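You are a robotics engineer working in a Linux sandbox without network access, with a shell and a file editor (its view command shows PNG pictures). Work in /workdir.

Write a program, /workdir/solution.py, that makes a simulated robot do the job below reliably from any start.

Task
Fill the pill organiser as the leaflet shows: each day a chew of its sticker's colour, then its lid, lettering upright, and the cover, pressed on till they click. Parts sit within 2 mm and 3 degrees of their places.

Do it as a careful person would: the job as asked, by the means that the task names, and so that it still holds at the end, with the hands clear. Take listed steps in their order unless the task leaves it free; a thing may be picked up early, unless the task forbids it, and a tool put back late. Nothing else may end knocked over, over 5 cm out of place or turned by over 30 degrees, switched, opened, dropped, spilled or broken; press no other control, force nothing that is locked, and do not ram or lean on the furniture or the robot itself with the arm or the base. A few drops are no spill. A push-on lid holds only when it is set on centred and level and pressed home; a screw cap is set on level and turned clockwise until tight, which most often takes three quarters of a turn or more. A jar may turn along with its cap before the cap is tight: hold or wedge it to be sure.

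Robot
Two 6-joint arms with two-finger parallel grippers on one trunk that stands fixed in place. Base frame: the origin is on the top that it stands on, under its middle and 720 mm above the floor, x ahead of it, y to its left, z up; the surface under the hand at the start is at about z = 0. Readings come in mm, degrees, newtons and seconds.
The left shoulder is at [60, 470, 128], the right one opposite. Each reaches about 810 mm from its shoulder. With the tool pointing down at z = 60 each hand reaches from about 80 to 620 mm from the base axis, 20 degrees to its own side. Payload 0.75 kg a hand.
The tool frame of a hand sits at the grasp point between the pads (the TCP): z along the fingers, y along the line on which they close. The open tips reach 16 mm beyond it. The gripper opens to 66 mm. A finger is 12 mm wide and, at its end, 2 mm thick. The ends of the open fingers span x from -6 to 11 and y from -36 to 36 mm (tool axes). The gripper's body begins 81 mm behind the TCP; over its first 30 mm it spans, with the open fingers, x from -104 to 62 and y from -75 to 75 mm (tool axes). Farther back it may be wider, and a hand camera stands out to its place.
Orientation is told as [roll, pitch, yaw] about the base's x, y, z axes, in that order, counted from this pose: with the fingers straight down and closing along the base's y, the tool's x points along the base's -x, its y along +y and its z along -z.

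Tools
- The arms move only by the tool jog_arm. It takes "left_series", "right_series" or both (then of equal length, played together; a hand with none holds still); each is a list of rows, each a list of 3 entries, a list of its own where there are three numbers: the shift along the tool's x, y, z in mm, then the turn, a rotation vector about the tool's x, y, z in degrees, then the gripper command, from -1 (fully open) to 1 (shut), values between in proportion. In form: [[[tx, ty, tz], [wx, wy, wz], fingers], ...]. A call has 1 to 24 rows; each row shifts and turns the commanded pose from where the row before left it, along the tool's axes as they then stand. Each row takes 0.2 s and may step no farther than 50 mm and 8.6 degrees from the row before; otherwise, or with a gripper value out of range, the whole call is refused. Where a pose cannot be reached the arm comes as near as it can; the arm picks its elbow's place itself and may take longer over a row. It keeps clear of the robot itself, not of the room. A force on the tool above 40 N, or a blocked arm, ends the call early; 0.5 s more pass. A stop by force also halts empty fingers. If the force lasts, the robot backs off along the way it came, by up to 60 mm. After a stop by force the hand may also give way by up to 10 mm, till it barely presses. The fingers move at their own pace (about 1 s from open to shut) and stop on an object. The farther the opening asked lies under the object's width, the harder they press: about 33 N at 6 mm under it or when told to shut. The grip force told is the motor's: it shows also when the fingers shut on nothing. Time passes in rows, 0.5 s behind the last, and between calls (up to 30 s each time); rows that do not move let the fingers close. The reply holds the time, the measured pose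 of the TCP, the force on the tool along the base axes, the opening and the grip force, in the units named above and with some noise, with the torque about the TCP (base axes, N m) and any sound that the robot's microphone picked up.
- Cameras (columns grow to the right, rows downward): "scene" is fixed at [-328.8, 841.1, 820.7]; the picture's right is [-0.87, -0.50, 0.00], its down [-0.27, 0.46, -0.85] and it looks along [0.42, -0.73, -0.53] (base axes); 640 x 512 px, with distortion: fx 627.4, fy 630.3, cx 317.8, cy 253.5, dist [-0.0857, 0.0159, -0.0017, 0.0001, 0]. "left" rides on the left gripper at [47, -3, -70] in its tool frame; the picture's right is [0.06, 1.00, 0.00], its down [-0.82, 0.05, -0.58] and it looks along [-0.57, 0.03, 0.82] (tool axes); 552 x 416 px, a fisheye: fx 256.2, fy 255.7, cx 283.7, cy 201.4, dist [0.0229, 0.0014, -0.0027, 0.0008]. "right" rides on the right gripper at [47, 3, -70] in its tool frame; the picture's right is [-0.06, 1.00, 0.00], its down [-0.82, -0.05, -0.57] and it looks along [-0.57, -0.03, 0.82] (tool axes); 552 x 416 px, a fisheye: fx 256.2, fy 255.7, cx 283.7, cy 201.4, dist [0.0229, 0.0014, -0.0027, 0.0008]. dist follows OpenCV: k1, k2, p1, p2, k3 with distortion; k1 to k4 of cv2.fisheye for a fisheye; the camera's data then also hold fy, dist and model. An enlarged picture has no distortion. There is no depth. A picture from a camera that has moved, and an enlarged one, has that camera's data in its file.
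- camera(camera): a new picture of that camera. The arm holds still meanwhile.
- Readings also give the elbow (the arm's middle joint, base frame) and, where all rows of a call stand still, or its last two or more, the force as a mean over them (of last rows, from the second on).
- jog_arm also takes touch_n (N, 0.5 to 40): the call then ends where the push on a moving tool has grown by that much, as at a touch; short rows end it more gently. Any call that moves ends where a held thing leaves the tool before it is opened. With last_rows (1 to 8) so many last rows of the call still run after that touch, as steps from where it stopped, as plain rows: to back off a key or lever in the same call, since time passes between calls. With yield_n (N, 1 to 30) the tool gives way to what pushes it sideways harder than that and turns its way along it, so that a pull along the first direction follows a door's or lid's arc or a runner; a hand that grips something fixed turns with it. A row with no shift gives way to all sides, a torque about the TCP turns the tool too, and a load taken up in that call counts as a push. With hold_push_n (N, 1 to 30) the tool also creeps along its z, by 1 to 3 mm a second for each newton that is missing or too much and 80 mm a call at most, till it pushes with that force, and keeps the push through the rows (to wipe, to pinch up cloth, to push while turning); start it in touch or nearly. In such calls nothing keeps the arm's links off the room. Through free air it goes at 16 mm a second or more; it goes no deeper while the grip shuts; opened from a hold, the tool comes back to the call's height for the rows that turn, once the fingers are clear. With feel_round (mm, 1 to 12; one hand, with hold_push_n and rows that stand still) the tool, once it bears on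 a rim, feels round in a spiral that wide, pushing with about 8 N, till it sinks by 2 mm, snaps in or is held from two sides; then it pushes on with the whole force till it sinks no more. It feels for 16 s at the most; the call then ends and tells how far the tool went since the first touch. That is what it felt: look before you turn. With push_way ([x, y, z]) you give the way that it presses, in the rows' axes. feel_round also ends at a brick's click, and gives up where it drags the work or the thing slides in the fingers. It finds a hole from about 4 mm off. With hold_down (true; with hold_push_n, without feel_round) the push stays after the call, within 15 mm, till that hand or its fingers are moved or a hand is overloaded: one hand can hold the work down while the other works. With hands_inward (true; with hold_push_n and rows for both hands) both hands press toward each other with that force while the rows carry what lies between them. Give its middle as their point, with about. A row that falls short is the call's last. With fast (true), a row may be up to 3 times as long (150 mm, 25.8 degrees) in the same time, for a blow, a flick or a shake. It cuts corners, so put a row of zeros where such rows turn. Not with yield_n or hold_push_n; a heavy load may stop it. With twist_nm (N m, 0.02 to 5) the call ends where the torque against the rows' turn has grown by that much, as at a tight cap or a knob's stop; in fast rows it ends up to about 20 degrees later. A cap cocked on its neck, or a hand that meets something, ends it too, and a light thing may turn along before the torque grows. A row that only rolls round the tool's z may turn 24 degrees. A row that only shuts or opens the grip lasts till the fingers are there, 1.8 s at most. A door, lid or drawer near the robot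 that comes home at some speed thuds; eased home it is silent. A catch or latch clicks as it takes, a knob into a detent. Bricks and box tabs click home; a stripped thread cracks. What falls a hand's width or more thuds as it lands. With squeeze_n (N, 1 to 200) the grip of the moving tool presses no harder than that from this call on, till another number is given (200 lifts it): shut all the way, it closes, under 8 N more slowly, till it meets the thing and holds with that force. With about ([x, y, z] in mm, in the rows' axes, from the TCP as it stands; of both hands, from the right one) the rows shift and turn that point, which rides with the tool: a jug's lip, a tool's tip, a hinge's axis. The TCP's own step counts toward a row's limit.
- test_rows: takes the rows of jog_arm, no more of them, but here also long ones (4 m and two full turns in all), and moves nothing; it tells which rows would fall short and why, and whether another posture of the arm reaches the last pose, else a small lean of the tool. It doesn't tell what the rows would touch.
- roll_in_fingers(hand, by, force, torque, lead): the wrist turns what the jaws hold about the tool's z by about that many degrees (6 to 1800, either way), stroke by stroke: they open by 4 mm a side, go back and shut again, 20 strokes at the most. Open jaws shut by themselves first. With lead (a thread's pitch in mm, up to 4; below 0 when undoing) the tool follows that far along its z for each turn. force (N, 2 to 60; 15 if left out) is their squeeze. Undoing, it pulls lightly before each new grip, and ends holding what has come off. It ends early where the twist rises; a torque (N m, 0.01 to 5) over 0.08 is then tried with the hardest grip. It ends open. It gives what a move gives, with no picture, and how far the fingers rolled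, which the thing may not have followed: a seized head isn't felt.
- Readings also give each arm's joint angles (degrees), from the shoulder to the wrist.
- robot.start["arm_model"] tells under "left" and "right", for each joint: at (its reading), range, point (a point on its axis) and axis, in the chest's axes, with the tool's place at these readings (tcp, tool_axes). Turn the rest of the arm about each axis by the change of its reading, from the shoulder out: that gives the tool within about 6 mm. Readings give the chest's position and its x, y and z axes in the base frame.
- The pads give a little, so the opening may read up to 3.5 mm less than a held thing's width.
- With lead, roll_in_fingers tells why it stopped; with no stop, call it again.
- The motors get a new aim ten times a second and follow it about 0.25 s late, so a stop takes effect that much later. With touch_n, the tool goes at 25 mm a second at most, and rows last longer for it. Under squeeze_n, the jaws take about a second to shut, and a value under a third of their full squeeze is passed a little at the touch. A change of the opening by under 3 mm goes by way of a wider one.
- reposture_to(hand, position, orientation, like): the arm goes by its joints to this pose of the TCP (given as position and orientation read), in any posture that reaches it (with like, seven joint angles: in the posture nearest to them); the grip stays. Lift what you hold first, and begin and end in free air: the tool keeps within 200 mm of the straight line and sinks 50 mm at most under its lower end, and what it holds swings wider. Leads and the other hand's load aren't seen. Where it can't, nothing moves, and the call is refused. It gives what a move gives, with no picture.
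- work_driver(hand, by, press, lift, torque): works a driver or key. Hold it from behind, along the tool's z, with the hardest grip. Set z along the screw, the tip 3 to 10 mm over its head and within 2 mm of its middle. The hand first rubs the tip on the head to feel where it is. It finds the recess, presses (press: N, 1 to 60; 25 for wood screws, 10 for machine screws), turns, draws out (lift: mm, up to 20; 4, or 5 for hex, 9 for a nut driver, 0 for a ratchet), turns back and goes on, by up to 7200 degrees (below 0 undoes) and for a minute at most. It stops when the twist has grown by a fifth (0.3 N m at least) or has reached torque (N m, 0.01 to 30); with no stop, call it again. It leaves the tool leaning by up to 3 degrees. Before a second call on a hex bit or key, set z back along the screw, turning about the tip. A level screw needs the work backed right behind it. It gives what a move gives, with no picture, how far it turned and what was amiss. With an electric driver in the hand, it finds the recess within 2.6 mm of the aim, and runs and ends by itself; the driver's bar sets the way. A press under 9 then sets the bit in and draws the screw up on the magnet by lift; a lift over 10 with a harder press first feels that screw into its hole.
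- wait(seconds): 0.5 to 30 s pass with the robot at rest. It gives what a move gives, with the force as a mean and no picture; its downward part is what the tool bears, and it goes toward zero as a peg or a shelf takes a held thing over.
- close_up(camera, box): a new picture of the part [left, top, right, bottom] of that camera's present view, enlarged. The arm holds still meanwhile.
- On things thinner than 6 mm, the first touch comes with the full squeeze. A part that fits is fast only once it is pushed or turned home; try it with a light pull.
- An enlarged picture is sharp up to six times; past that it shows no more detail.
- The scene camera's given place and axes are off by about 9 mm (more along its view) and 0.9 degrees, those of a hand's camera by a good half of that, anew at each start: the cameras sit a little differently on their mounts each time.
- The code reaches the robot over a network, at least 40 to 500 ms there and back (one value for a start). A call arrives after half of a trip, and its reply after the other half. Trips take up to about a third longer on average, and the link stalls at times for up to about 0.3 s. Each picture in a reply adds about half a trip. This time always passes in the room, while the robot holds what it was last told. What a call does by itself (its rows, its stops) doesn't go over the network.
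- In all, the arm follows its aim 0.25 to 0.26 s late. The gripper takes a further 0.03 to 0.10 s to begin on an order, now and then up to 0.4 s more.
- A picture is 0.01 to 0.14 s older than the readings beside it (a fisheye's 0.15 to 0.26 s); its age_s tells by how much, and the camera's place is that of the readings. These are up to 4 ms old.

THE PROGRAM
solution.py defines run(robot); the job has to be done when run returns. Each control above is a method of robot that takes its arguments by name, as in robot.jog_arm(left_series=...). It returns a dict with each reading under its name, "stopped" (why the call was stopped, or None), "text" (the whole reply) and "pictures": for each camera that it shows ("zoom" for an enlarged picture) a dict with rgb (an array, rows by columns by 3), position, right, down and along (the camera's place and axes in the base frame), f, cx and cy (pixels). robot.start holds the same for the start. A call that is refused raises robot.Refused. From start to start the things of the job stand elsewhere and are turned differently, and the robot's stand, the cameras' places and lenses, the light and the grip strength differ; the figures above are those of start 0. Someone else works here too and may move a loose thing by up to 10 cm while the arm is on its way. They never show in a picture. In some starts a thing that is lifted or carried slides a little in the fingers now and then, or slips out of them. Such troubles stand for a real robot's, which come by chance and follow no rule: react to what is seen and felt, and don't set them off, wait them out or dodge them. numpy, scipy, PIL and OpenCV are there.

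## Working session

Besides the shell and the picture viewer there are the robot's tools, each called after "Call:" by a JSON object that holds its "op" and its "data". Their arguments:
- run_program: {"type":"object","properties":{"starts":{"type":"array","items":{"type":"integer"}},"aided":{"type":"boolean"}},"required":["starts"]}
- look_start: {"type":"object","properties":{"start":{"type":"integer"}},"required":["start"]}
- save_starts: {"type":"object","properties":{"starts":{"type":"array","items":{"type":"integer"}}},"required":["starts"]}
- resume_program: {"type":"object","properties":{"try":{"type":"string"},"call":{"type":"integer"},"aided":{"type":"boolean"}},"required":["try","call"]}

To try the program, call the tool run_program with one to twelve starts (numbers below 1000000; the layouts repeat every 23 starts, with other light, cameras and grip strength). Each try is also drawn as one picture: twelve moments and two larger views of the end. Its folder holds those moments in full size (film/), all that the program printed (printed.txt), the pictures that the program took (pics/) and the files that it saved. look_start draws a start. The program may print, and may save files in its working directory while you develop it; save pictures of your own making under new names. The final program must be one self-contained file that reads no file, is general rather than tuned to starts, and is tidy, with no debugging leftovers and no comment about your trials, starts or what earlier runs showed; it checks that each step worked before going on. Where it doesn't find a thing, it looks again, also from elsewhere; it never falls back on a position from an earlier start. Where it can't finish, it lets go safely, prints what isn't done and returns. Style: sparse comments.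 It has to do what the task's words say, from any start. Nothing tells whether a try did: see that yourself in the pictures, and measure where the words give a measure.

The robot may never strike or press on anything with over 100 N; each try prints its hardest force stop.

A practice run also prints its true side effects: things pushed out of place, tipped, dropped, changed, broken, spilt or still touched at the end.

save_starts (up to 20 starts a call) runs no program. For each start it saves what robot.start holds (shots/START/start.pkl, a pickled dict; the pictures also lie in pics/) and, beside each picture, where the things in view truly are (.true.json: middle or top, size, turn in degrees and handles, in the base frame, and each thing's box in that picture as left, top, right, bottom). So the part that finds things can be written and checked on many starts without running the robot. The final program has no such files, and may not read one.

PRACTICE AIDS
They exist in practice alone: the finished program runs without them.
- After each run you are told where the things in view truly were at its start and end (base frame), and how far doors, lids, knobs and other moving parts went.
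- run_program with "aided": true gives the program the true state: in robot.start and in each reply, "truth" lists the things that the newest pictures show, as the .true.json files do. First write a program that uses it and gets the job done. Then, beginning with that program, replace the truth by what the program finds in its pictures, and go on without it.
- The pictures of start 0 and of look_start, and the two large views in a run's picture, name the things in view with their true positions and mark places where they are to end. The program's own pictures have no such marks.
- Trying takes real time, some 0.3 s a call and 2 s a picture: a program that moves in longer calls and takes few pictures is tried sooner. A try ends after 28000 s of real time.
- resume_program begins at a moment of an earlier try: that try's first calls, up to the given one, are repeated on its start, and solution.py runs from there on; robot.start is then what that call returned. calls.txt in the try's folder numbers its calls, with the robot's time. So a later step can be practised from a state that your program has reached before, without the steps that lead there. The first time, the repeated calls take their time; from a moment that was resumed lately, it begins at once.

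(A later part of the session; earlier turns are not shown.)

```bash
cd /workdir; show(){ echo "== $1"; awk -v a=$2 -v b=$3 '{n=substr($1,2)+0} n>=a&&n<=b' runs/045_start$1/trace.txt | cut -c1-135; }; show 71 295 312; show 75 172 190; show 84 232 245; show 84 420 433; show 77 410 450
```

```text
== 71
[295]   settle 3.58
[298]   settle 2.96
[298] REACHED IN 16.7
[299]   fingers 0.0 gap 13.7 moved [-2.6  0.8  0.7  0.2 -0.1  0.4] elbow 102
[299]   grip green chew 13.7 [-4.   0.   3.4  0.  -0.9  0. ]
[307]   settle 1.18
[308]   settle 0.42
[309]   letter 0.44 [ 1.1 -2.1  0.7  0.2  0.2  0.4]
[309]   measure green chew 0.12 9 [ 0.  -0.1  0.   0.  -0.   0. ]
[309] PRINT Trying again: the green chew has shifted in the fingers
== 75
[173]   letter 0.90 [-0.1  0.2  0.3  0.5 -0.2 -1. ]
[173]   org True 0.82 429 [-0.2  0.  -0.1  0.1 -0.5  0. ]
[173]   on seat [-0.8  4.4 31.   0.3 -0.9 -1.8]
[175]   letter 0.87 [-0.2 -0.1  0.5  0.3 -0.4 -0.7]
[175]   org True 0.78 431 [-0.2 -0.   0.1 -0.1 -0.7  0. ]
[175]   on seat [ 2.1 -3.6  7.3  0.2 -0.5 -0.3]
[178]   settle 0.67
[179]   settle 4.45
[180]   letter 0.65 [-0.  -0.1  0.1  0.  -0.2  0.6]
[180]   measure pink chew 0.71 57 [ 0.2 -0.4  0.1 -0.1 -0.   0.3]
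[180]   org True 0.77 418 [-0.2 -0.   0.1  0.  -0.8  0. ]
[180]   on seat [ 0.6 -1.9  4.   1.4 -0.2  0.3]
[181]   settle 2.97
[182]   letter 0.66 [-0.2  0.3  0.   0.  -0.2  0.6]
[182]   measure pink chew 0.67 56 [-0.4 -0.1 -0.3 -0.   0.1 -0.1]
[182]   org True 0.72 383 [-0.2 -0.   0.1 -0.  -0.7  0. ]
[182]   on seat [-1.7 -2.   0.9  1.3  0.7 -0.2]
[183]   settle 0.69
[184]   settle 0.87
[185]   letter 0.65 [ 0.2  0.4  0.2  0.1 -0.3  0.7]
[185]   measure pink chew 0.42 42 [ 0.1 -0.3 -0.1 -0.2 -0.1  0.1]
[185] PRINT Trying again: the pink chew has shifted in the fingers
[188]   settle 1.63
== 84
[232]   settle 1.78
[233]   letter 0.12 [-3.4 -0.6 -1.7  0.1  0.2 -0.3]
[233]   measure pink chew 0.75 51 [-0.  -0.7  0.1 -0.2 -0.   0.3]
[233]   org True 0.68 310 [-0.2 -0.1 -0.   0.2 -0.6 -0. ]
[233]   on seat [ 0.3 -0.9  1.5 -0.2 -1.2  0.2]
[233]   to_floor 1.5 1.068
[240]   settle 0.57
[241]   settle 3.58
[242]   letter 0.58 [ 0.2  0.3 -0.5 -0.3  0.8  0.2]
[242]   measure pink chew 0.38 25 [ 0.2  0.1  0.1  0.2 -0.  -0.3]
[242] PRINT Trying again: the pink chew has shifted in the fingers
[245]   settle 1.83
== 84
[424]   settle 0.96
[425]   measure pink chew 0.95 118 [-0.  -0.1 -0.1 -0.1 -0.  -0.1]
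[426]   fingers 0.0 gap 17.7 moved [ 0.5 -0.4 -0.2  0.2  0.1 -0. ] elbow 102
[426]   grip pink chew 17.7 [ 0.9  0.  -0.8  0.   0.6  0. ]
[429]   letter 0.80 [ 0.3  0.2  0.3 -0.4 -0.3  0.2]
[429]   org True 0.74 298 [ 0.1 -0.1  0.3  0.3 -0.4 -0.2]
[429]   on seat [ 0.6  0.5 31.5 -0.3  0.1  0.6]
[431]   letter 0.61 [-0.1 -0.   0.1 -0.  -0.3  0.3]
[431]   measure pink chew 0.43 42 [-0.1  0.7 -0.2  0.1 -0.  -0.1]
[431] PRINT Trying again: the pink chew has shifted in the fingers
== 77
[411]   measure Wednesday lid 0.77 117 [-0.2  0.1 -0.6 -0.5  0.4 -0.1]
[411]   org True 0.66 156 [-0.2 -0.1 -0.4  0.2  0.  -0.1]
[411]   on seat [ 1.3 -3.4  6.  -2.  -1.1  0.6]
[425]   settle 0.89
[427]   EVENT pop stopped in row 3 (right hand): it sank and bears again, or is held from two sides; the commanded pose is now the meas
[427]   SNAP False Wednesday lid [-3.3  5.5  1.7 -0.5  0.6  0.1]
[428]   EVENT snap None
[429]   measure Wednesday lid 0.53 78 [-3.9  0.1  1.9 -0.4  1.  -0.3]
[429]   org True 0.62 173 [-0.4  0.3 -0.2 -0.  -0.3 -0.1]
[429]   on seat [-3.1 -1.3  9.4 -0.4  1.  -0.2]
[434]   settle 0.86
[436]   EVENT None stopped in row 3 (right hand): it sank and bears again, or is held from two sides; the commanded pose is now the mea
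[436]   SNAP False Wednesday lid [-4.9  1.3 -0.3 -1.   0.8  0.1]
[438]   measure Wednesday lid 0.85 139 [ 4.  -0.   1.5 -0.4 -7.7 -0.1]
[438]   org True 0.68 161 [-0.3 -0.1 -0.   0.2 -0.7 -0.1]
[438]   on seat [ 6.1 -0.   8.5 -1.1 -8.1 -0.2]
[442]   settle 0.88
[444]   EVENT None stopped in row 3 (right hand): it sank and bears again, or is held from two sides; the commanded pose is now the mea
[444]   SNAP False Wednesday lid [-4.  -0.9  5.1  1.3  0.8 -1.4]
[445] PRINT Trying again: the Wednesday lid did not click
[448]   settle 1.03
```

```bash
cd /workdir && wc -l src/*.py && cat src/10_geom.py src/20_shapes.py
```

```text
    99 src/10_geom.py
   205 src/20_shapes.py
   181 src/30_eye.py
   231 src/35_find.py
   115 src/37_stray.py
   286 src/40_arm.py
    64 src/50_world.py
    66 src/55_table.py
   189 src/57_plan.py
   653 src/60_job.py
  2089 total
"""Fills the weekly pill organiser: a chew for each day, the seven lids, then the clear cover.

Lengths are in mm, angles in radians, poses are 4 x 4 matrices. Every part is found with the hand
cameras and placed by comparing it with the organiser in one and the same picture.
"""
import collections
import contextlib
import itertools

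import cv2
import numpy as np
from scipy import ndimage
from scipy.spatial.transform import Rotation

DEG = np.pi / 180
DOWN = np.diag([-1.0, 1.0, -1.0])
DAYS = ["Monday", "Tuesday", "Wednesday", "Thursday", "Friday", "Saturday", "Sunday"]


class Trouble(Exception):
    """A step did not work out."""


class Stop(Trouble):
    """The robot ended a move early."""


class Impasse(Exception):
    """The job cannot be taken further."""


# ---------------------------------------------------------------- poses

def turn(vector):
    return cv2.Rodrigues(np.array(vector, float))[0]


def pose(place=(0, 0, 0), axes=None):
    T = np.eye(4)
    T[:3, 3] = place
    if axes is not None:
        T[:3, :3] = axes
    return T


def flat(x, y, z=0.0, yaw=0.0):
    return pose((x, y, z), turn((0, 0, yaw)))


def inv(T):
    return pose(-T[:3, :3].T @ T[:3, 3], T[:3, :3].T)


def apply(T, points):
    return np.asarray(points, float) @ T[:3, :3].T + T[:3, 3]


def step(v):
    return pose(v[:3], turn(v[3:]))


def unstep(T):
    return np.r_[T[:3, 3], Rotation.from_matrix(T[:3, :3]).as_rotvec()]


def raised(T, height):
    return pose((0, 0, height)) @ T


def heading(T):
    return np.arctan2(T[1, 0] - T[0, 1], T[0, 0] + T[1, 1])


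def levelled(T):
    return flat(*T[:3, 3], heading(T))


def wrap(angle, period=2 * np.pi):
    return (angle + period / 2) % period - period / 2


def apart(a, b):
    return np.linalg.norm((a - b)[:2, 3]), abs(wrap(heading(a) - heading(b)))


def unit(v):
    return v / (np.linalg.norm(v, axis=-1, keepdims=True) + 1e-12)


def square_up(axes):
    u, _, v = np.linalg.svd(np.array(axes, float).T)
    return u @ v


def spread(shift, angle):
    """Standard deviations of a pose, given in mm and degrees."""
    return np.r_[np.broadcast_to(shift, 3), np.broadcast_to(angle, 3) * DEG]


# ---------------------------------------------------------------- shapes
# An edge point is a row of: place (3), tangent (3), outward normal (3), sign of the outward step
# in brightness, weight, channel. A solid is six planes (outward normal, distance).

BRIGHT, TINT = 0, 1
TIP = np.array([4.2, 0.0, 16.0])
CELL_X, PITCH, FLOOR, RIM, SHOULDER = 12.0, 36.0, 9.0, 35.0, 23.0
CHEW_TOP, PLUG, LID_TOP, COVER_TOP = 14.0, 6.0, 15.0, 25.0
BAR = (9.1, -20.7, -17.6, 15.4)


def cell_y(day):
    return (3 - day) * PITCH


def sticker(day):
    return np.array([-29.6, cell_y(day) - 11.5, 17.0])


def block(x0, x1, y0, y1, z0, z1):
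    return np.c_[np.vstack([np.eye(3), -np.eye(3)]), [x1, y1, z1, -x0, -y0, -z0]][None]


def carried(T, solids, grow=0.0):
    normal = solids[..., :3] @ T[:3, :3].T
    return np.concatenate([normal, (solids[..., 3] + normal @ T[:3, 3] + grow)[..., None]], -1)


def hidden(points, eye, solids):
    if len(points) > 8000:
        return np.concatenate([hidden(some, eye, solids) for some in np.array_split(points, 8)])
    found = np.zeros(len(points), bool)
    for solid in solids:
        way, room = (eye - points) @ solid[:, :3].T, solid[:, 3] - points @ solid[:, :3].T
        at = room / np.where(np.abs(way) < 1e-9, 1e-9, way)
        found |= np.where(way >= -1e-9, at, 1).min(1).clip(None, 1) > np.where(way < -1e-9, at, 0).max(1).clip(0)
    return found


def clearance(points, solids):
    gaps = points[..., 2]
    for solid in solids:
        gaps = np.minimum(gaps, (points @ solid[:, :3].T - solid[:, 3]).max(-1))
    return gaps


def vertices(blocks, inset=0.0):
    return np.array([point for sides in blocks[..., 3] - inset for point in itertools.product(*zip(sides[:3], -sides[3:]))])


def line(a, b, out, gap, trim=1.5):
    a, b = np.array(a, float), np.array(b, float)
    length = np.linalg.norm(b - a)
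    along = (b - a) / length
    at = np.linspace(trim, length - trim, max(2, int(length / gap)))
    return np.c_[a + at[:, None] * along, np.tile(np.r_[along, out], (len(at), 1))]


def frame(x0, x1, y0, y1, z, gap, trim=1.5):
    return np.vstack([line((x0, y0, z), (x1, y0, z), (0, -1, 0), gap, trim),
                      line((x1, y0, z), (x1, y1, z), (1, 0, 0), gap, trim),
                      line((x0, y1, z), (x1, y1, z), (0, 1, 0), gap, trim),
                      line((x0, y0, z), (x0, y1, z), (-1, 0, 0), gap, trim)])


def tagged(edges, sign, weight=1.0, channel=BRIGHT):
    return np.c_[edges, np.tile([sign, weight, channel], (len(edges), 1))]


def facing_away(edges, eye):
    return edges[((eye - edges[:, :3]) * edges[:, 6:9]).sum(1) < 0]


def outline(half, z0, z1, radius, eye, gap):
    core = np.r_[half, (z1 - z0) / 2] - radius
    middle = np.array([0, 0, (z0 + z1) / 2])
    found = [np.zeros((0, 9))]
    for k, a, b in itertools.product(range(3), (1, -1), (1, -1)):
        along, one, two = np.eye(3)[k], a * np.eye(3)[k - 1], b * np.eye(3)[k - 2]
        corner = middle + (one + two) * core
        view = eye - corner
        view -= along * (view @ along)
        side, sine = unit(np.cross(along, view)), radius / np.linalg.norm(view)
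        for way in (side, -side):
            out = way * np.sqrt(1 - sine ** 2) + unit(view) * sine
            if out @ one >= 0 and out @ two >= 0:
                at = corner + radius * out
                found.append(line(at - along * core, at + along * core, out, gap, 0.5))
    return np.vstack(found)


def finger_edges(gap):
    found = []
    for side in (1, -1):
        mirror, y = np.array([1, side, 1]), gap / 2 - 0.1
        for start, way, length, out in (((9.2, y + 1.7, 16), (0.2, 0.444, -1), 38, (1, 0, 0)),
                                        ((9.2, y, 16), (-1, 0, 0), 10, (0, -1, 0)),
                                        ((-0.8, y, 16), (-0.358, 0.1, -1), 48, (0, -1, 0))):
            a = np.array(start) * mirror
            found.append(line(a, a + length * np.array(way) * mirror, np.array(out) * mirror, 1.5))
    return tagged(np.vstack(found), 1)


def finger_solids(gap):
    y = gap / 2
    planes = np.array([(1, 0, 0.2, 12.4), (-1, 0, 0.358, 6.5), (0, 1, 0.444, y + 8.8),
                       (0, -1, -0.1, -y - 1.6), (0, 0, 1, 16), (0, 0, -1, 40)])
    planes /= np.linalg.norm(planes[:, :3], axis=1)[:, None]
    one = np.vstack([planes[None], block(-28, 29, y + 5, y + 26, -85, -34)])
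    return np.vstack([one, one * [1, -1, 1, 1]])


TIERS = ((-47, 47, 139, 15), (-16, 40, 132, SHOULDER), (-12, 36, 128, RIM))
ORGANISER = np.vstack([block(x0, x1, -y, y, 0, top) for x0, x1, y, top in TIERS])
# The same with its cells hollow.
WALLS = np.vstack([block(*plan, 0, top) for x0, x1, y, top in TIERS
                   for plan in ((x0, -8, -y, y), (32, x1, -y, y), (x0, x1, 124, y), (x0, x1, -y, -124))]
                  + [block(-8, 32, y - 2, y + 2, 0, RIM) for y in cell_y(np.arange(6) + 0.5)]
                  + [block(-8, 32, -124, 124, 0, FLOOR)])


def hand_points(opening):
    fingers = [(x, side * (opening / 2 + out), 16 - up) for side in (1, -1) for up in (0, 6, 11, 15, 28, 48)
               for x in (-0.8 - 0.358 * up, 4.2, 9.2 + 0.2 * up) for out in (0, 1.7 + 0.444 * up)]
    body = list(itertools.product((-104, -50, 10, 62), (-75, -25, 25, 75), (-81, -120)))
    return np.array(fingers + body + [(70, -20, -55), (70, 20, -55)])


def in_sight(edges, eye):
    return edges[~hidden(edges[:, :3], eye, carried(np.eye(4), ORGANISER, -0.1))]


def strip_edges(eye):
    angle = np.arange(20) * np.pi / 10
    ring, strip = np.c_[np.cos(angle), np.sin(angle), 0 * angle], frame(-40, -16, -132, 132, 16, 3)
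    found = [tagged(np.c_[sticker(day) + 4.72 * ring, np.cross([0, 0, 1], ring), ring], 1) for day in range(7)]
    return in_sight(np.vstack(found + [tagged(facing_away(strip[strip[:, 6] < 1], eye), -1, 0.5)]), eye)


def organiser_edges(eye):
    gap, shoulder = np.clip(eye[2] / 110, 1.2, 2.5), frame(-16, 40, -132, 132, SHOULDER, 3)
    found = [tagged(frame(-8, 32, cell_y(day) - 16, cell_y(day) + 16, RIM, gap), 1) for day in range(7)]
    found += [tagged(frame(-12, 36, -128, 128, RIM, gap), -1, 0.4),
              tagged(facing_away(shoulder[shoulder[:, 6] > -1], eye), -1, 0.5),
              tagged(facing_away(frame(-47, 47, -139, 139, 15, 4), eye), 1, 0.2)]
    return np.vstack([strip_edges(eye), in_sight(np.vstack(found), eye)])


def chew_edges(eye):
    rim = outline((9.07, 9.07), 0, CHEW_TOP, 2.0, eye, 0.6)
    edges = tagged(rim, -1, 1, TINT)
    edges[edges[:, 2] < 2, 10] = 0.4
    return edges


def lid_edges(eye):
    cap = outline((17, 24), PLUG, LID_TOP, 1.2, eye, 1.0)
    near = frame(-16.4, 16.4, -23.4, 23.4, LID_TOP - 0.2, 1.0, 2.5)
    near = near[((eye - near[:, :3]) * near[:, 6:9]).sum(1) > 0]
    bar = frame(-BAR[0], BAR[0], BAR[1], BAR[2], BAR[3], 0.8, 0.6)
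    return np.vstack([tagged(cap[cap[:, 2] > PLUG + 1.3], -1, 1, TINT), tagged(near, -1, 0.15), tagged(bar, 1, 0.8, TINT)])


def cover_edges(eye):
    edges = tagged(outline((132, 28), 0, COVER_TOP, 0.5, eye, 1.5), -1, 1, TINT)
    edges[edges[:, 2] < 2, 10] = 0.4
    return edges


def corners(half, top, margin=0.0):
    return np.array(list(itertools.product((-1, 1), (-1, 1), (0, 1)))) * [half[0] + margin, half[1] + margin, top]


def patch(x, y, z, count=9):
    return np.array(list(itertools.product(np.linspace(*x, count), np.linspace(*y, count), [z])))


class Kind:
    """A sort of part, standing on z = 0 of its frame. To seat it, the fingers close along its y."""

    def __init__(self, name, half, top, solid, edges, turns, hues, rest, depth, squeeze, lean):
        self.name, self.half, self.top, self.solid, self.edges = name, np.array(half), top, solid, edges
        self.turns, self.hues, self.rest, self.pivot = turns, hues, rest, np.array([0, 0, top - 2])
        self.depth, self.squeeze, self.lean = depth, squeeze, lean
        self.middle, self.size = vertices(solid[:1]).mean(0), np.ptp(vertices(solid[:1]), axis=0)

    def alike(self, place):
        return [place @ flat(0, 0, 0, 2 * np.pi * k / self.turns) for k in range(self.turns)]

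    def seat(self, day):
        return flat(CELL_X, cell_y(day), self.rest, -np.pi / 2)


CHEW = Kind("chew", (9, 9), CHEW_TOP, block(-9, 9, -9, 9, 0, CHEW_TOP), chew_edges, turns=4,
            hues={"pink": 340, "brown": 17, "green": 103},
            rest=FLOOR, depth=3.6, squeeze=5, lean=(0, 8))
LID = Kind("lid", (17, 24), LID_TOP,
           np.vstack([block(-17, 17, -24, 24, PLUG, LID_TOP), block(-15.6, 15.6, -19.6, 19.6, 0, PLUG)]),
           lid_edges, turns=1, hues=dict(zip(DAYS, (2, 25, 51, 126, 181, 222, 273))),
           rest=RIM - PLUG, depth=6.8, squeeze=25, lean=(-15, 22))
COVER = Kind("cover", (132, 28), COVER_TOP, block(-132, 132, -28, 28, 0, COVER_TOP), cover_edges, turns=1, hues={},
             rest=SHOULDER, depth=12, squeeze=30, lean=(-30, 30))
COVER_ENDS = np.vstack([patch((x, x), (-20, 20), COVER_TOP, 2) for x in (-140, 140)])
```

```bash
cd /workdir && cat src/60_job.py
```

```text
# ---------------------------------------------------------------- the job

# Where a hand looks from: x, y, z, yaw, pitch.
OUTLOOKS = {"right": [(330, -100, 200, 0, 10), (400, -200, 250, 90, 10), (300, -120, 150, 160, 0), (200, -130, 250, 90, 15),
                      (200, -250, 250, 90, 10), (440, -400, 270, 0, 10), (250, -470, 270, 0, 10)],
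            "left": [(290, 20, 190, -10, 10), (370, 120, 240, -90, 10), (270, 10, 150, -160, 0), (170, 130, 260, -90, 15),
                     (210, 310, 260, -90, 10), (400, 280, 270, -20, 10)]}
SHIFTS = [(0, 0, 0, 0, 0), (-40, 40, 30, 35, 5), (30, 20, -20, -35, -5)]
# Heights of the fingertips.
HIGH, TRAVEL, HOVER, DEEPEST = 100, 72, 65, 17.8


def surroundings(organiser, seat):
    return apply(organiser @ pose((0, seat[1, 3], 17)), corners((42, 54), 18))


def upright(kind, found):
    return pose(apply(found, kind.pivot), levelled(found)[:3, :3]) @ pose(-kind.pivot)


def near_seat(off, share):
    return np.less(apart(off, np.eye(4)), (2 * share, 3 * DEG * share)).all()


def to_floor(part, found, seat, camera):
    """A chew known to stand on the floor is slid there along the line of sight, and its print scaled to suit."""
    ray = apply(found, CHEW.pivot) - camera[:3, 3]
    further = -(inv(seat) @ found)[2, 3] / ray[2]
    part.lettering.scale *= 1 + further
    return pose(further * ray) @ found


class Job:
    def __init__(self, robot):
        self.robot, self.arms = robot, [Arm(robot, side) for side in OUTLOOKS]
        self.arm, self.out = self.arms[0], set(self.arms)
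        self.reckoning = self.table = self.planner = None
        # The part in the fingers, and the one that has been touched and is not yet known to be well placed.
        self.held = self.astray = None
        self.steps = [(CHEW, day) for day in range(7)] + [(LID, day) for day in range(7)] + [(COVER, 3)]
        self.flaws, self.clicks_due = [], 0

    @property
    def organiser(self):
        return self.reckoning.organiser

    @property
    def clicks(self):
        """The clicks heard, less the pops of parts that came loose again."""
        return sum(arm.snaps - arm.pops for arm in self.arms)

    def park(self, arm):
        arm.travel(outlook(300, 0.9 * arm.shoulder[1], 250, 0, 0), 130)
        self.out.discard(arm)

    def use(self, arm):
        for other in self.out - {arm}:
            self.park(other)
        self.arm, self.out = arm, {arm}

    # ------------------------------------------------------------ looking round

    def visit(self, arm, hand, height):
        self.use(arm)
        arm.opening = 66
        if free := arm.can_travel(hand, height):
            arm.travel(hand, height)
        return free

    def tour(self, shift):
        for arm in self.arms:
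            for view in OUTLOOKS[arm.side]:
                if self.visit(arm, outlook(*(view + np.multiply(shift, (1, np.sign(arm.shoulder[1]), 1, 1, 1)))), 130):
                    eye = arm.look()
                    if not self.reckoning and arm.fingers_seen < 0.97:
                        arm.find_fingers(eye)
                    yield eye

    def survey(self):
        eyes = []
        for shift in SHIFTS:
            eyes += self.tour(shift)
            if found := first_sight(eyes):
                break
        else:
            raise Impasse("the organiser was not found")
        eye, fit = found
        self.reckoning = Reckoning(self.arms, eye.place @ fit.pose)
        self.table = Table(self.reckoning)
        self.planner = Planner(self.arms, self.table)
        plan = apply(self.organiser, patch((-40, 40), (-130, 130), RIM))
        eyes.sort(key=lambda other: (other is not eye, other.arm is not eye.arm,
                                     -other.colours(plan)[1].mean() * sharpness(other, self.organiser)))
        near = [eye for eye in eyes if self.sight_organiser(eye) is not None]
        self.reckoning.rework()
        for arm in self.arms:
            arm.white = white_balance([eye for eye in near if eye.arm is arm], self.organiser)
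        for eye in eyes:
            eye.rgb /= eye.arm.white
        self.take_stock(eyes)
        self.table.colours = [sticker_colour(near, self.organiser, day) for day in range(7)]

    def take_stock(self, eyes):
        for eye in eyes:
            eye.place = eye.arm.camera(eye.q)
            eye.blockers = np.vstack([eye.blockers, carried(inv(eye.place) @ self.organiser, ORGANISER, -0.5)])
            self.table.note(eye)
        for cover in spot_cover(eyes, self.organiser):
            self.table.merge(cover)

    def find(self, kind, name):
        for shift in SHIFTS[1:] + SHIFTS[:1]:
            if not self.table.candidates(kind, name):
                self.take_stock(list(self.tour(shift)))
        return self.table.candidates(kind, name)

    def seated_lids(self, organiser, grow, without=None):
        return [carried(organiser @ inv(self.organiser) @ part.place, LID.solid, grow)
                for part in self.table.seated if part.kind is LID and part is not without]

    def sight_organiser(self, eye, guess=None, blockers=()):
        arm, pivot = eye.arm, np.array([0, 0, 20.0])
        doubt = self.reckoning.doubt(arm, eye.q, self.organiser, pivot)
        seen = inv(arm.camera(eye.q)) @ (self.organiser if guess is None else guess)
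        options = {"pivot": pivot, "blockers": np.vstack([eye.blockers, *blockers, *self.seated_lids(seen, 1)])}
        reach = np.linalg.norm(doubt[:2])
        strip = Fit(eye, strip_edges, seen, 3 * doubt, min(30, 6 * reach), **options)
        fit = max((Fit(eye, organiser_edges, start, k * doubt, min(30, times * reach), **options)
                   for start, k, times in ((seen, 2, 3), (seen, 4, 6), (strip.pose, 3, 0.6))), key=lambda fit: fit.score)
        if doubt[1] > 6:
            fit = slide_along(eye, fit, 2 * doubt)
        if fit.share < 0.55 or fit.count < (40 if reach < 6 else 250):
            return None
        if guess is None and not self.reckoning.learn(arm, eye.q, fit):
            return None
        eye.place = arm.camera(eye.q)
        return eye.place @ fit.pose

    def measure(self, eye, part, place, sigma, reach, blockers=None):
        kind, (inside, outside) = part.kind, part.colours(eye, place)
        tint = eye.haze(inside, outside) if kind is COVER else eye.tint(vivid(inside), dull(outside))
        if kind is COVER and not eye.colours(apply(place, COVER_ENDS))[1].all():
            # From one end alone, a shift along its length cannot be told from a slope.
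            sigma = sigma * (0.05, 1, 1, 1, 1, 1)
        return Fit(eye, kind.edges, inv(eye.place) @ place, sigma, reach, kind.pivot, tint, blockers)

    def recognise(self, eye, part, place, sigma, reach, blockers=None):
        """The pose of a part that has been seen closely before: by its lettering, or else by its outline."""
        if part.lettering:
            seen, likeness = part.lettering.match(eye, inv(eye.place) @ place, sigma, reach)
            if likeness > 0.7:
                return eye.place @ seen
        fit = self.measure(eye, part, place, sigma, reach, blockers)
        return eye.place @ fit.pose if fit.share > 0.45 else None

    # ------------------------------------------------------------ picking up

    def still_there(self, part):
        kind, name, planned = part.kind, part.name, part.place
        part.weight = min(part.weight, 0.3)
        self.table.note(self.arm.look())
        return (part in self.table.parts and (part.kind, part.name) == (kind, name)
                and np.less(apart(part.place, planned), (10, 20 * DEG)).all())

    def cover_there(self, part):
        """Finds the cover from high enough to see all of it; true if it is about where it was thought to be."""
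        arm, planned = self.arm, part.place
        hand = self.planner.overview(part)
        self.planner.shun(arm, hand, 1.5)
        if not self.visit(arm, hand, HIGH):
            return False
        eye = arm.look()
        self.sight_organiser(eye)
        fits = [self.measure(eye, part, guess.place, spread((15, 10, 2), (0.7, 0.7, 4)), 14)
                for guess in [part] + spot_cover([eye], self.organiser)]
        fit = max(fits, key=lambda fit: (sum(cover_ends(eye, eye.place @ fit.pose)), fit.score))
        part.place = upright(COVER, eye.place @ fit.pose)
        if fit.share < 0.55 or not any(cover_ends(eye, part.place)):
            self.table.forget(part)
            return False
        return apart(part.place, planned)[0] < 15

    def locate(self, part, sigma, reach, learn=True):
        arm, kind = self.arm, part.kind
        eye = arm.look(None if kind is COVER else apply(part.place, corners(kind.half, kind.top, 16)))
        fit = self.measure(eye, part, part.place, sigma, reach)
        if kind is COVER:
            if fit.share < 0.55 or not max(cover_ends(eye, eye.place @ fit.pose), default=True):
                raise Trouble(f"the {part} is not where it was")
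        else:
            inside, outside = part.colours(eye, eye.place @ fit.pose)
            if fit.share < 0.55 or abs(chroma(vivid(inside)) - chroma(dull(outside))) < 0.12:
                self.table.forget(part)
                raise Trouble(f"the {part} is not where it was")
            if learn:
                self.reckoning.learn(arm, eye.q, fit, loose=True)
        part.place = upright(kind, arm.camera() @ fit.pose)
        part.lettering = Lettering(eye, kind, inv(arm.camera()) @ part.place) if kind is CHEW else None
        return eye

    def pick(self, part):
        arm, kind, grasp = self.arm, part.kind, part.hold.grasp
        eye = self.locate(part, spread((6, 6, 3), (1, 1, 6)), 9)
        if kind is LID and apart(turned := bar_side(eye, part.place), part.place)[1] > 1:
            part.place = turned
            raise Trouble(f"the {part} lies the other way round")
        arm.travel(raised(part.place @ grasp, kind.depth + 8), HOVER)
        self.locate(part, spread((3, 3, 1.5), (0.6, 0.6, 3)), 4)
        arm.settle(raised(part.place @ grasp, kind.depth + 4), within=1.5)
        arm.move(raised(part.place @ grasp, 1))
        for again in (True, True, False):
            arm.settle(part.place @ grasp)
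            if kind is CHEW:
                self.locate(part, spread((1.5, 1.5, 0.4), (0.3, 0.3, 2)), 3, learn=False)
            self.grip(part)
            x, y, z = (grasp @ part.grip)[:3, 3]
            if not again or np.linalg.norm((x / 2, y / 2, z)) < 0.2 * kind.depth + 0.3:
                return
            self.held = None
            arm.fingers(part.hold.opening)

    def grip(self, part):
        arm, grasp = self.arm, part.hold.grasp
        self.table.forget(part)
        self.astray = part
        arm.fingers(0, part.kind.squeeze)
        if not self.gripping(part):
            raise Trouble(f"the {part} was missed")
        # The fingers centre the part and square it up.
        x, _, z, _, pitch, _ = unstep(pose(-TIP) @ inv(arm.hand) @ part.place @ grasp @ pose(TIP))
        part.grip, self.held = pose(TIP) @ step([x, 0, z, 0, pitch, 0]) @ pose(-TIP) @ inv(grasp), part

    def gripping(self, part):
        return self.arm.opening == 0 and -4.5 < self.arm.gap - part.hold.width < 2.5

    def check_grip(self, eye):
        arm, part = self.arm, self.held
        thought = arm.hand @ part.grip
        loose = spread((0.8, 2, 2), (3, 1, 1)) if part.hold.across else spread((2, 0.8, 2), (1, 3, 1))
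        found = self.recognise(eye, part, thought, spread(0.4, 0.7) if part.lettering else loose, 5)
        if found is not None and part.lettering and np.linalg.norm((found - thought)[:3, 3]) > 1:
            found = self.recognise(eye, part, thought, loose, 5)
        if found is None or not self.gripping(part):
            raise Trouble(f"the {part} has shifted in the fingers")
        part.grip = inv(arm.hand) @ found

    # ------------------------------------------------------------ putting down

    def carry(self, place, above):
        arm, part = self.arm, self.held
        arm.travel(raised(place, above) @ inv(part.grip), HIGH if part.kind is COVER else TRAVEL)
        if not self.gripping(part):
            raise Trouble(f"the {part} slipped out")

    def sight(self, seat, organiser=None):
        """Compares the held part with the organiser in one picture; gives the organiser's pose."""
        arm, part = self.arm, self.held
        kind, near = part.kind, self.organiser if organiser is None else organiser
        if kind is COVER:
            eye, held = arm.look(), []
        else:
            eye = arm.look(np.vstack([apply(arm.hand @ part.grip, corners(kind.half, kind.top, 5)), surroundings(near, seat)]))
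            self.check_grip(eye)
            held = [carried(inv(eye.place) @ arm.hand @ part.grip, kind.solid, 1)]
        organiser = self.sight_organiser(eye, organiser, held)
        if organiser is None:
            raise Trouble("the organiser is not seen well enough")
        return organiser

    def steer(self, place, above, within, tries=14):
        grip = self.held.grip
        slack = (0.5, 40, 90) if self.held.kind is COVER else (0.5 if above else 1, 10, 25)
        self.arm.settle(raised(place, above) @ inv(grip), grip[:3, 3], within, slack, tries)

    def let_go(self, opening):
        self.arm.fingers(opening)
        self.held = None
        self.arm.lift(HOVER)

    def put_down(self, place):
        arm, part = self.arm, self.held
        arm.travel(raised(place, 8) @ inv(part.grip), HIGH if part.kind is COVER else TRAVEL)
        if arm.gap < 5:
            raise Trouble(f"the {part} slipped out")
        with contextlib.suppress(Stop):
            self.steer(place, 2, 2, 4)
            self.steer(place, 0, 1.0, 3)
        part.place = arm.hand @ part.grip
        self.let_go(arm.gap + 11)

    def set_aside(self):
        part = self.held
        if part.kind is COVER:
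            self.put_down(part.place)
            return self.stands(part)
        rests = self.planner.landings(part, self.arm, part.grip)
        rest = next((rest for rest in rests if self.reaches(rest @ inv(part.grip))), None)
        if rest is None:
            raise Trouble(f"there is no room to put the {part} down")
        self.put_down(rest)

    def stands(self, part):
        part.place, part.weight = flat(*part.place[:2, 3], 0, heading(part.place)), 1.0
        self.table.parts.append(part)
        self.astray = None

    def seated(self, part, seat):
        part.place = self.organiser @ seat
        self.table.seated.append(part)
        self.held = self.astray = None
        self.steps.pop(0)

    def inspect(self, part, seat):
        """The organiser's pose, and that of the released part as seen from its seat."""
        eye = self.arm.look(surroundings(self.organiser, seat))
        organiser = self.sight_organiser(eye, self.organiser)
        if organiser is None:
            raise Trouble("the organiser is not seen well enough")
        seen = inv(eye.place) @ organiser
        blockers = np.vstack([eye.blockers, carried(seen, WALLS[:-1], 0.3), *self.seated_lids(seen, 2.5, part)])
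< truncated 34 characters >CHEW else 2.5
        found = self.recognise(eye, part, organiser @ seat, spread((3, 3, 0.2), (0.4, 0.4, 4)), reach, blockers)
        if found is None:
            raise Trouble(f"the {part} is not seen in its place")
        if part.kind is CHEW:
            found = to_floor(part, found, organiser @ seat, eye.place)
        off = inv(organiser @ seat) @ found
        return organiser, flat(*apply(off, part.kind.pivot)[:2], 0, heading(off))

    # ------------------------------------------------------------ chews

    def tip_height(self, organiser):
        return apply(inv(organiser) @ self.arm.hand, TIP)[2]

    def touch_down(self, seat, organiser):
        arm, part, heights = self.arm, self.held, [np.inf]
        for _ in range(3):
            self.steer(organiser @ seat, 0, 0.8, 1)
            organiser = self.sight(seat, organiser)
            heights.append((inv(organiser @ seat) @ arm.hand @ part.grip)[2, 3])
            blocked = heights[-2] - 0.4 < heights[-1] < 2.5
            if heights[-1] < 0 or blocked:
                part.grip = inv(arm.hand) @ to_floor(part, arm.hand @ part.grip, organiser @ seat, arm.camera())
            if heights[-1] < 1 or blocked:
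                break
        return organiser

    def set_chew(self, seat, organiser):
        """Even a short fall makes a chew bounce, but fingers that open too deep in the cell jam in its rim."""
        arm, part = self.arm, self.held
        for _ in range(4):
            self.steer(organiser @ seat, 2.5, 0.7, 8)
            organiser = self.touch_down(seat, organiser)
            off, tips = inv(organiser @ seat) @ arm.hand @ part.grip, self.tip_height(organiser)
            if near_seat(off, 0.55) and off[2, 3] < 1.5 or tips < DEEPEST:
                break
        if tips < DEEPEST:
            self.steer(organiser @ seat, off[2, 3] + DEEPEST + 1 - tips, 0.7)
        arm.fingers(arm.gap + 3.2)
        if arm.gap < arm.opening - 1.1:
            arm.fingers(arm.gap - 0.5)
        self.held = None

    def reach_in(self, part, seat, organiser, off, lean):
        """Brings the open fingers round a chew in its cell. They lean toward the cell's middle, to clear the rim."""
        arm, depth = self.arm, CHEW_TOP - CHEW.depth

        def hand(above):
            side = off[1, 3]
            tips = pose((0, -np.clip(side / 8, -0.5, 0.5), depth + above), turn((np.clip(side * lean, -0.24, 0.24), 0, 0)))
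            return organiser @ seat @ off @ tips @ pose((0, 0, -depth)) @ part.hold.grasp

        arm.opening = part.hold.width + 3.2
        arm.move(hand(10), 8)
        organiser, off = self.inspect(part, seat)
        arm.settle(hand(6), within=0.6)
        arm.settle(hand(2.5), within=0.8, tries=3)
        arm.settle(hand(0), within=0.8, tries=3)
        return organiser, off

    def seat_chew(self, seat):
        """True if the chew ends in the middle of its cell."""
        arm, part, shallowest = self.arm, self.held, FLOOR + CHEW_TOP - 2
        self.carry(self.organiser @ seat, RIM - FLOOR + 7)
        organiser = self.sight(seat)
        arm.move(raised(organiser @ seat, 7) @ inv(part.grip), 7)
        self.set_chew(seat, self.sight(seat, organiser))
        for share, lean in zip(np.linspace(0.6, 0.92, 9), itertools.cycle((0.05, 0.035, 0.07))):
            organiser, off = self.inspect(part, seat)
            if near_seat(off, share) or self.tip_height(organiser) > shallowest:
                arm.lift(HOVER)
                organiser, off = self.inspect(part, seat)
                if near_seat(off, max(share, 0.8)):
                    return True
                organiser, off = self.reach_in(part, seat, organiser, off, lean)
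            if self.tip_height(organiser) < shallowest:
                part.place = organiser @ seat @ off
                self.grip(part)
                self.set_chew(seat, organiser)
        arm.lift(HOVER)
        return near_seat(self.inspect(part, seat)[1], 1)

    # ------------------------------------------------------------ lids and cover

    def snap_on(self, place, way, stride, force):
        """Lowers the held part by way of these offsets and presses it, feeling round on a rim. True if it clicks."""
        arm, grip, clicks, snaps, path = self.arm, self.held.grip, self.clicks, self.arm.snaps, [self.arm.q]
        for offset in way:
            path += arm.straight(path[-1], place @ pose(offset) @ inv(grip), stride)
        with contextlib.suppress(Stop):
            arm.follow(path[1:])
        if self.clicks == clicks and self.gripping(self.held):
            arm.press(force, feel_round=3)
        # A click that comes with a pop may be another lid's, so then the height decides.
        return self.clicks > clicks or (arm.snaps > snaps and (inv(place) @ arm.hand @ grip)[2, 3] < 2.5)

    def snapped(self, seat):
        part = self.held
        self.clicks_due += 1
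        self.seated(part, seat)
        self.let_go(part.hold.opening)

    def seat_lid(self, seat):
        """The aim is a little away from the last lid, which pops loose if it is bumped."""
        arm, part, organiser = self.arm, self.held, None
        self.carry(self.organiser @ seat, PLUG + 7)
        for _ in range(3):
            organiser = self.sight(seat, organiser)
            place = organiser @ pose((0, -0.4, 0)) @ seat
            arm.move(raised(place, PLUG + 2.5) @ inv(part.grip), 8)
            self.steer(place, PLUG + 2, 0.9)
            if self.snap_on(place, [(0, 0, 1.5)], 3, 15):
                return self.snapped(seat)
            arm.move(raised(place, PLUG + 7) @ inv(part.grip), 8)
        raise Trouble(f"the {part} did not click")

    def seat_cover(self, seat):
        """One end goes on first, with room to spare. Drawn back till that end bears, the other one clears the rim."""
        arm, part, lids, rim = self.arm, self.held, LID.rest + LID_TOP - SHOULDER, RIM - SHOULDER
        arm.move(raised(arm.hand, 12))
        self.check_grip(arm.look())
        self.carry(self.organiser @ seat, lids + 12)
        organiser = self.sight(seat)
        arm.move(raised(organiser @ seat, lids + 6) @ inv(part.grip), 8)
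        place = self.sight(seat, organiser) @ seat
        out = np.sign((place[:3, 3] - arm.shoulder) @ place[:3, 0])
        self.steer(place, lids + 4, 0.9)
        self.steer(place @ pose((1.2 * out, 0, 0)), rim + 4, 1.1, 4)
        way = [(along * out, 0, above) for along, above in ((1.2, rim / 2), (-3.8, rim / 2), (-3.8, 2), (-1, 1.5))]
        if not self.snap_on(place, way, 1.5, 20):
            raise Trouble(f"the {part} did not click")
        self.snapped(seat)
        if self.clicks < self.clicks_due:
            self.flaws.append("a lid popped under the cover")

    def push_home(self, part):
        """Presses a lid on again with shut fingers. One that has come out of its place is put on anew."""
        arm, day = part.hold.arm, DAYS.index(part.name)
        seat, tips = LID.seat(day), raised(part.hold.grasp, LID.depth + 4)
        self.use(arm)
        arm.opening = part.hold.opening
        arm.travel(raised(self.organiser @ seat @ tips, 15), TRAVEL)
        if self.lid_sits(part, seat):
            arm.fingers(0)
            arm.move(self.organiser @ seat @ tips, 8)
            arm.settle(self.organiser @ seat @ tips, within=1.2)
            arm.press(15)
            arm.lift(HOVER)
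        else:
            self.table.seated.remove(part)
            self.steps.insert(0, (LID, day))
            self.astray, self.clicks_due = part, self.clicks_due - 1

    def answer_pop(self):
        """Goes over the lids, the latest first, till the one that popped has clicked again."""
        for part in [part for part in self.table.seated[::-1] if part.kind is LID]:
            self.push_home(part)
            if self.clicks >= self.clicks_due:
                return
        self.clicks_due = self.clicks
        self.flaws.append("a lid that popped was not heard to click again")

    def lid_sits(self, part, seat):
        for height in (HOVER, HOVER + 15):
            self.arm.lift(height)
            with contextlib.suppress(Trouble):
                if near_seat(self.inspect(part, seat)[1], 1):
                    return True
        return False

    # ------------------------------------------------------------ fallen parts

    def wide_looks(self, places):
        for place in places:
            arm, hands = self.planner.viewpoints(np.r_[place[:2, 3], 70])
            yield from (arm.look() for hand in hands if self.visit(arm, hand, 130))
        yield from self.tour(SHIFTS[0])

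    def examine(self, part, spot):
        (arm, hands), eyes = self.planner.viewpoints(spot), []
        for hand in hands:
            if self.visit(arm, hand, HIGH):
                eyes.append(arm.look(spot + corners((40, 40), 15)))
                self.sight_organiser(eyes[-1])
        for eye in eyes:
            eye.place = arm.camera(eye.q)
        place = lying_pose(part, eyes, self.table.twins(part), self.table.solids(organiser=WALLS))
        if place is not None and part.kind is LID:
            return bar_side(max(eyes, key=lambda eye: unit(inv(place) @ eye.place[:, 3])[2]), place)
        return place

    def search(self, part):
        tried = []
        for eye in self.wide_looks([self.arm.hand, part.place]):
            for spot in stray_spots(eye, part, self.table.twins(part), self.organiser)[:2]:
                if sum(np.linalg.norm(spot - other) < 25 for other in tried) < 2:
                    tried.append(spot)
                    if (place := self.examine(part, spot)) is not None:
                        return place
        return None

    def close_in(self, part):
        kind, middle = part.kind, apply(part.place, part.kind.middle)
        view = Silhouette(self.arm.look(apply(part.place, vertices(kind.solid, -14))), part, self.table.twins(part))
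        if not view.found:
            raise Trouble(f"the {part} is not where it was")
        part.place, _ = match_silhouettes(kind, [view], self.table.solids(organiser=WALLS), part.place[None, :3, :3],
                                          middle, np.repeat((30, 3e4), 3))

    def rescue(self, part):
        """One move toward getting a stray part to stand on the table again. False if it is not found."""
        place = None if part.kind is COVER else self.search(part)
        if place is None:
            self.astray = None
            return False
        part.place = place
        if place[2, 2] > np.cos(9 * DEG) and place[2, 3] < 4:
            self.stands(part)
            return True
        self.astray, part.hold = part, self.planner.righting(part)
        arm, grasp = part.hold.arm, part.hold.grasp
        self.use(arm)
        self.planner.shun(arm, place @ grasp, 3)
        if self.reaches(place @ grasp):
            arm.opening = part.hold.opening
            arm.travel(place @ grasp @ pose((0, 0, -25)), TRAVEL + 15)
            self.close_in(part)
            arm.settle(part.place @ grasp @ pose((0, 0, -16)), within=0.8)
            arm.move(part.place @ grasp @ pose((0, 0, -1)), 5)
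            arm.settle(part.place @ grasp, tries=4)
            self.grip(part)
            self.set_aside()
        return True

    # ------------------------------------------------------------ the steps

    def reaches(self, hand):
        clear = self.arm.can_travel(hand, TRAVEL)
        if not clear:
            self.planner.shun(self.arm, hand, 20)
        return clear

    def attempt(self, kind, day):
        name = {CHEW: self.table.colours[day], LID: DAYS[day], COVER: "clear"}[kind]
        if not (parts := self.find(kind, name)):
            if not self.rescue(Part(kind, name, self.organiser)):
                raise Impasse(f"no {name} {kind.name} was found")
            return
        part, part.hold, part.place, goal = self.planner.plan(parts, self.organiser @ kind.seat(day))
        arm, grasp, seat = part.hold.arm, part.hold.grasp, inv(self.organiser) @ goal
        self.use(arm)
        if not self.reaches(part.place @ grasp):
            return
        arm.opening = part.hold.opening
        if kind is COVER and not self.cover_there(part):
            return
        arm.travel(part.place @ grasp, TRAVEL, descend=False)
        if kind is not COVER and not self.still_there(part) or not self.reaches(goal @ grasp):
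            return
        self.planner.shun(arm, part.place @ grasp, 2)
        self.pick(part)
        if goal[2, 3] == 0:
            self.put_down(goal)
            self.stands(part)
        elif kind is CHEW:
            if not self.seat_chew(seat):
                self.flaws.append(f"{DAYS[day]}'s chew is off the middle of its cell")
            self.seated(part, seat)
        elif kind is LID:
            self.seat_lid(seat)
            if not self.lid_sits(part, seat):
                self.flaws.append(f"{DAYS[day]}'s lid clicked, but was not seen in its place")
        else:
            self.seat_cover(seat)

    def release(self):
        arm = self.arm
        if arm.opening == 0 and self.held and arm.gap > 5:
            self.set_aside()
        elif arm.opening == 0:
            self.let_go(arm.gap + 3.2)
        arm.lift(HOVER)
        self.held, arm.opening = None, 66
        arm.lift(110)

    def recover(self):
        self.release()
        if self.table and not self.astray:
            self.table.note(self.arm.look())

    def work(self):
        effort, upset = collections.Counter(), False
        while self.steps:
            kind, day = self.steps[0]
            effort[kind, day] += 4 if upset else 1
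            if effort[kind, day] > 50:
                raise Impasse(f"the {kind.name} could not be put in its place")
            try:
                if upset:
                    self.recover()
                upset = False
                if not self.table:
                    self.survey()
                elif self.astray:
                    self.rescue(self.astray)
                elif self.clicks < self.clicks_due:
                    self.answer_pop()
                else:
                    self.attempt(kind, day)
            except (Trouble, ValueError, cv2.error) as trouble:
                print("Trying again:", trouble)
                upset = True

    def withdraw(self):
        for _ in range(3):
            with contextlib.suppress(Trouble):
                self.release()
                for arm in list(self.out):
                    self.park(arm)
                return

    def undone(self):
        return self.flaws + ["the cover" if kind is COVER else f"{DAYS[day]}'s {kind.name}" for kind, day in self.steps]


def run(robot):
    job = Job(robot)
    try:
        job.work()
    except Exception as reason:
        print("Stopped:", reason)
    job.withdraw()
    print("Not done: " + "; ".join(job.undone()) if job.undone() else "The organiser is filled and closed.")
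```

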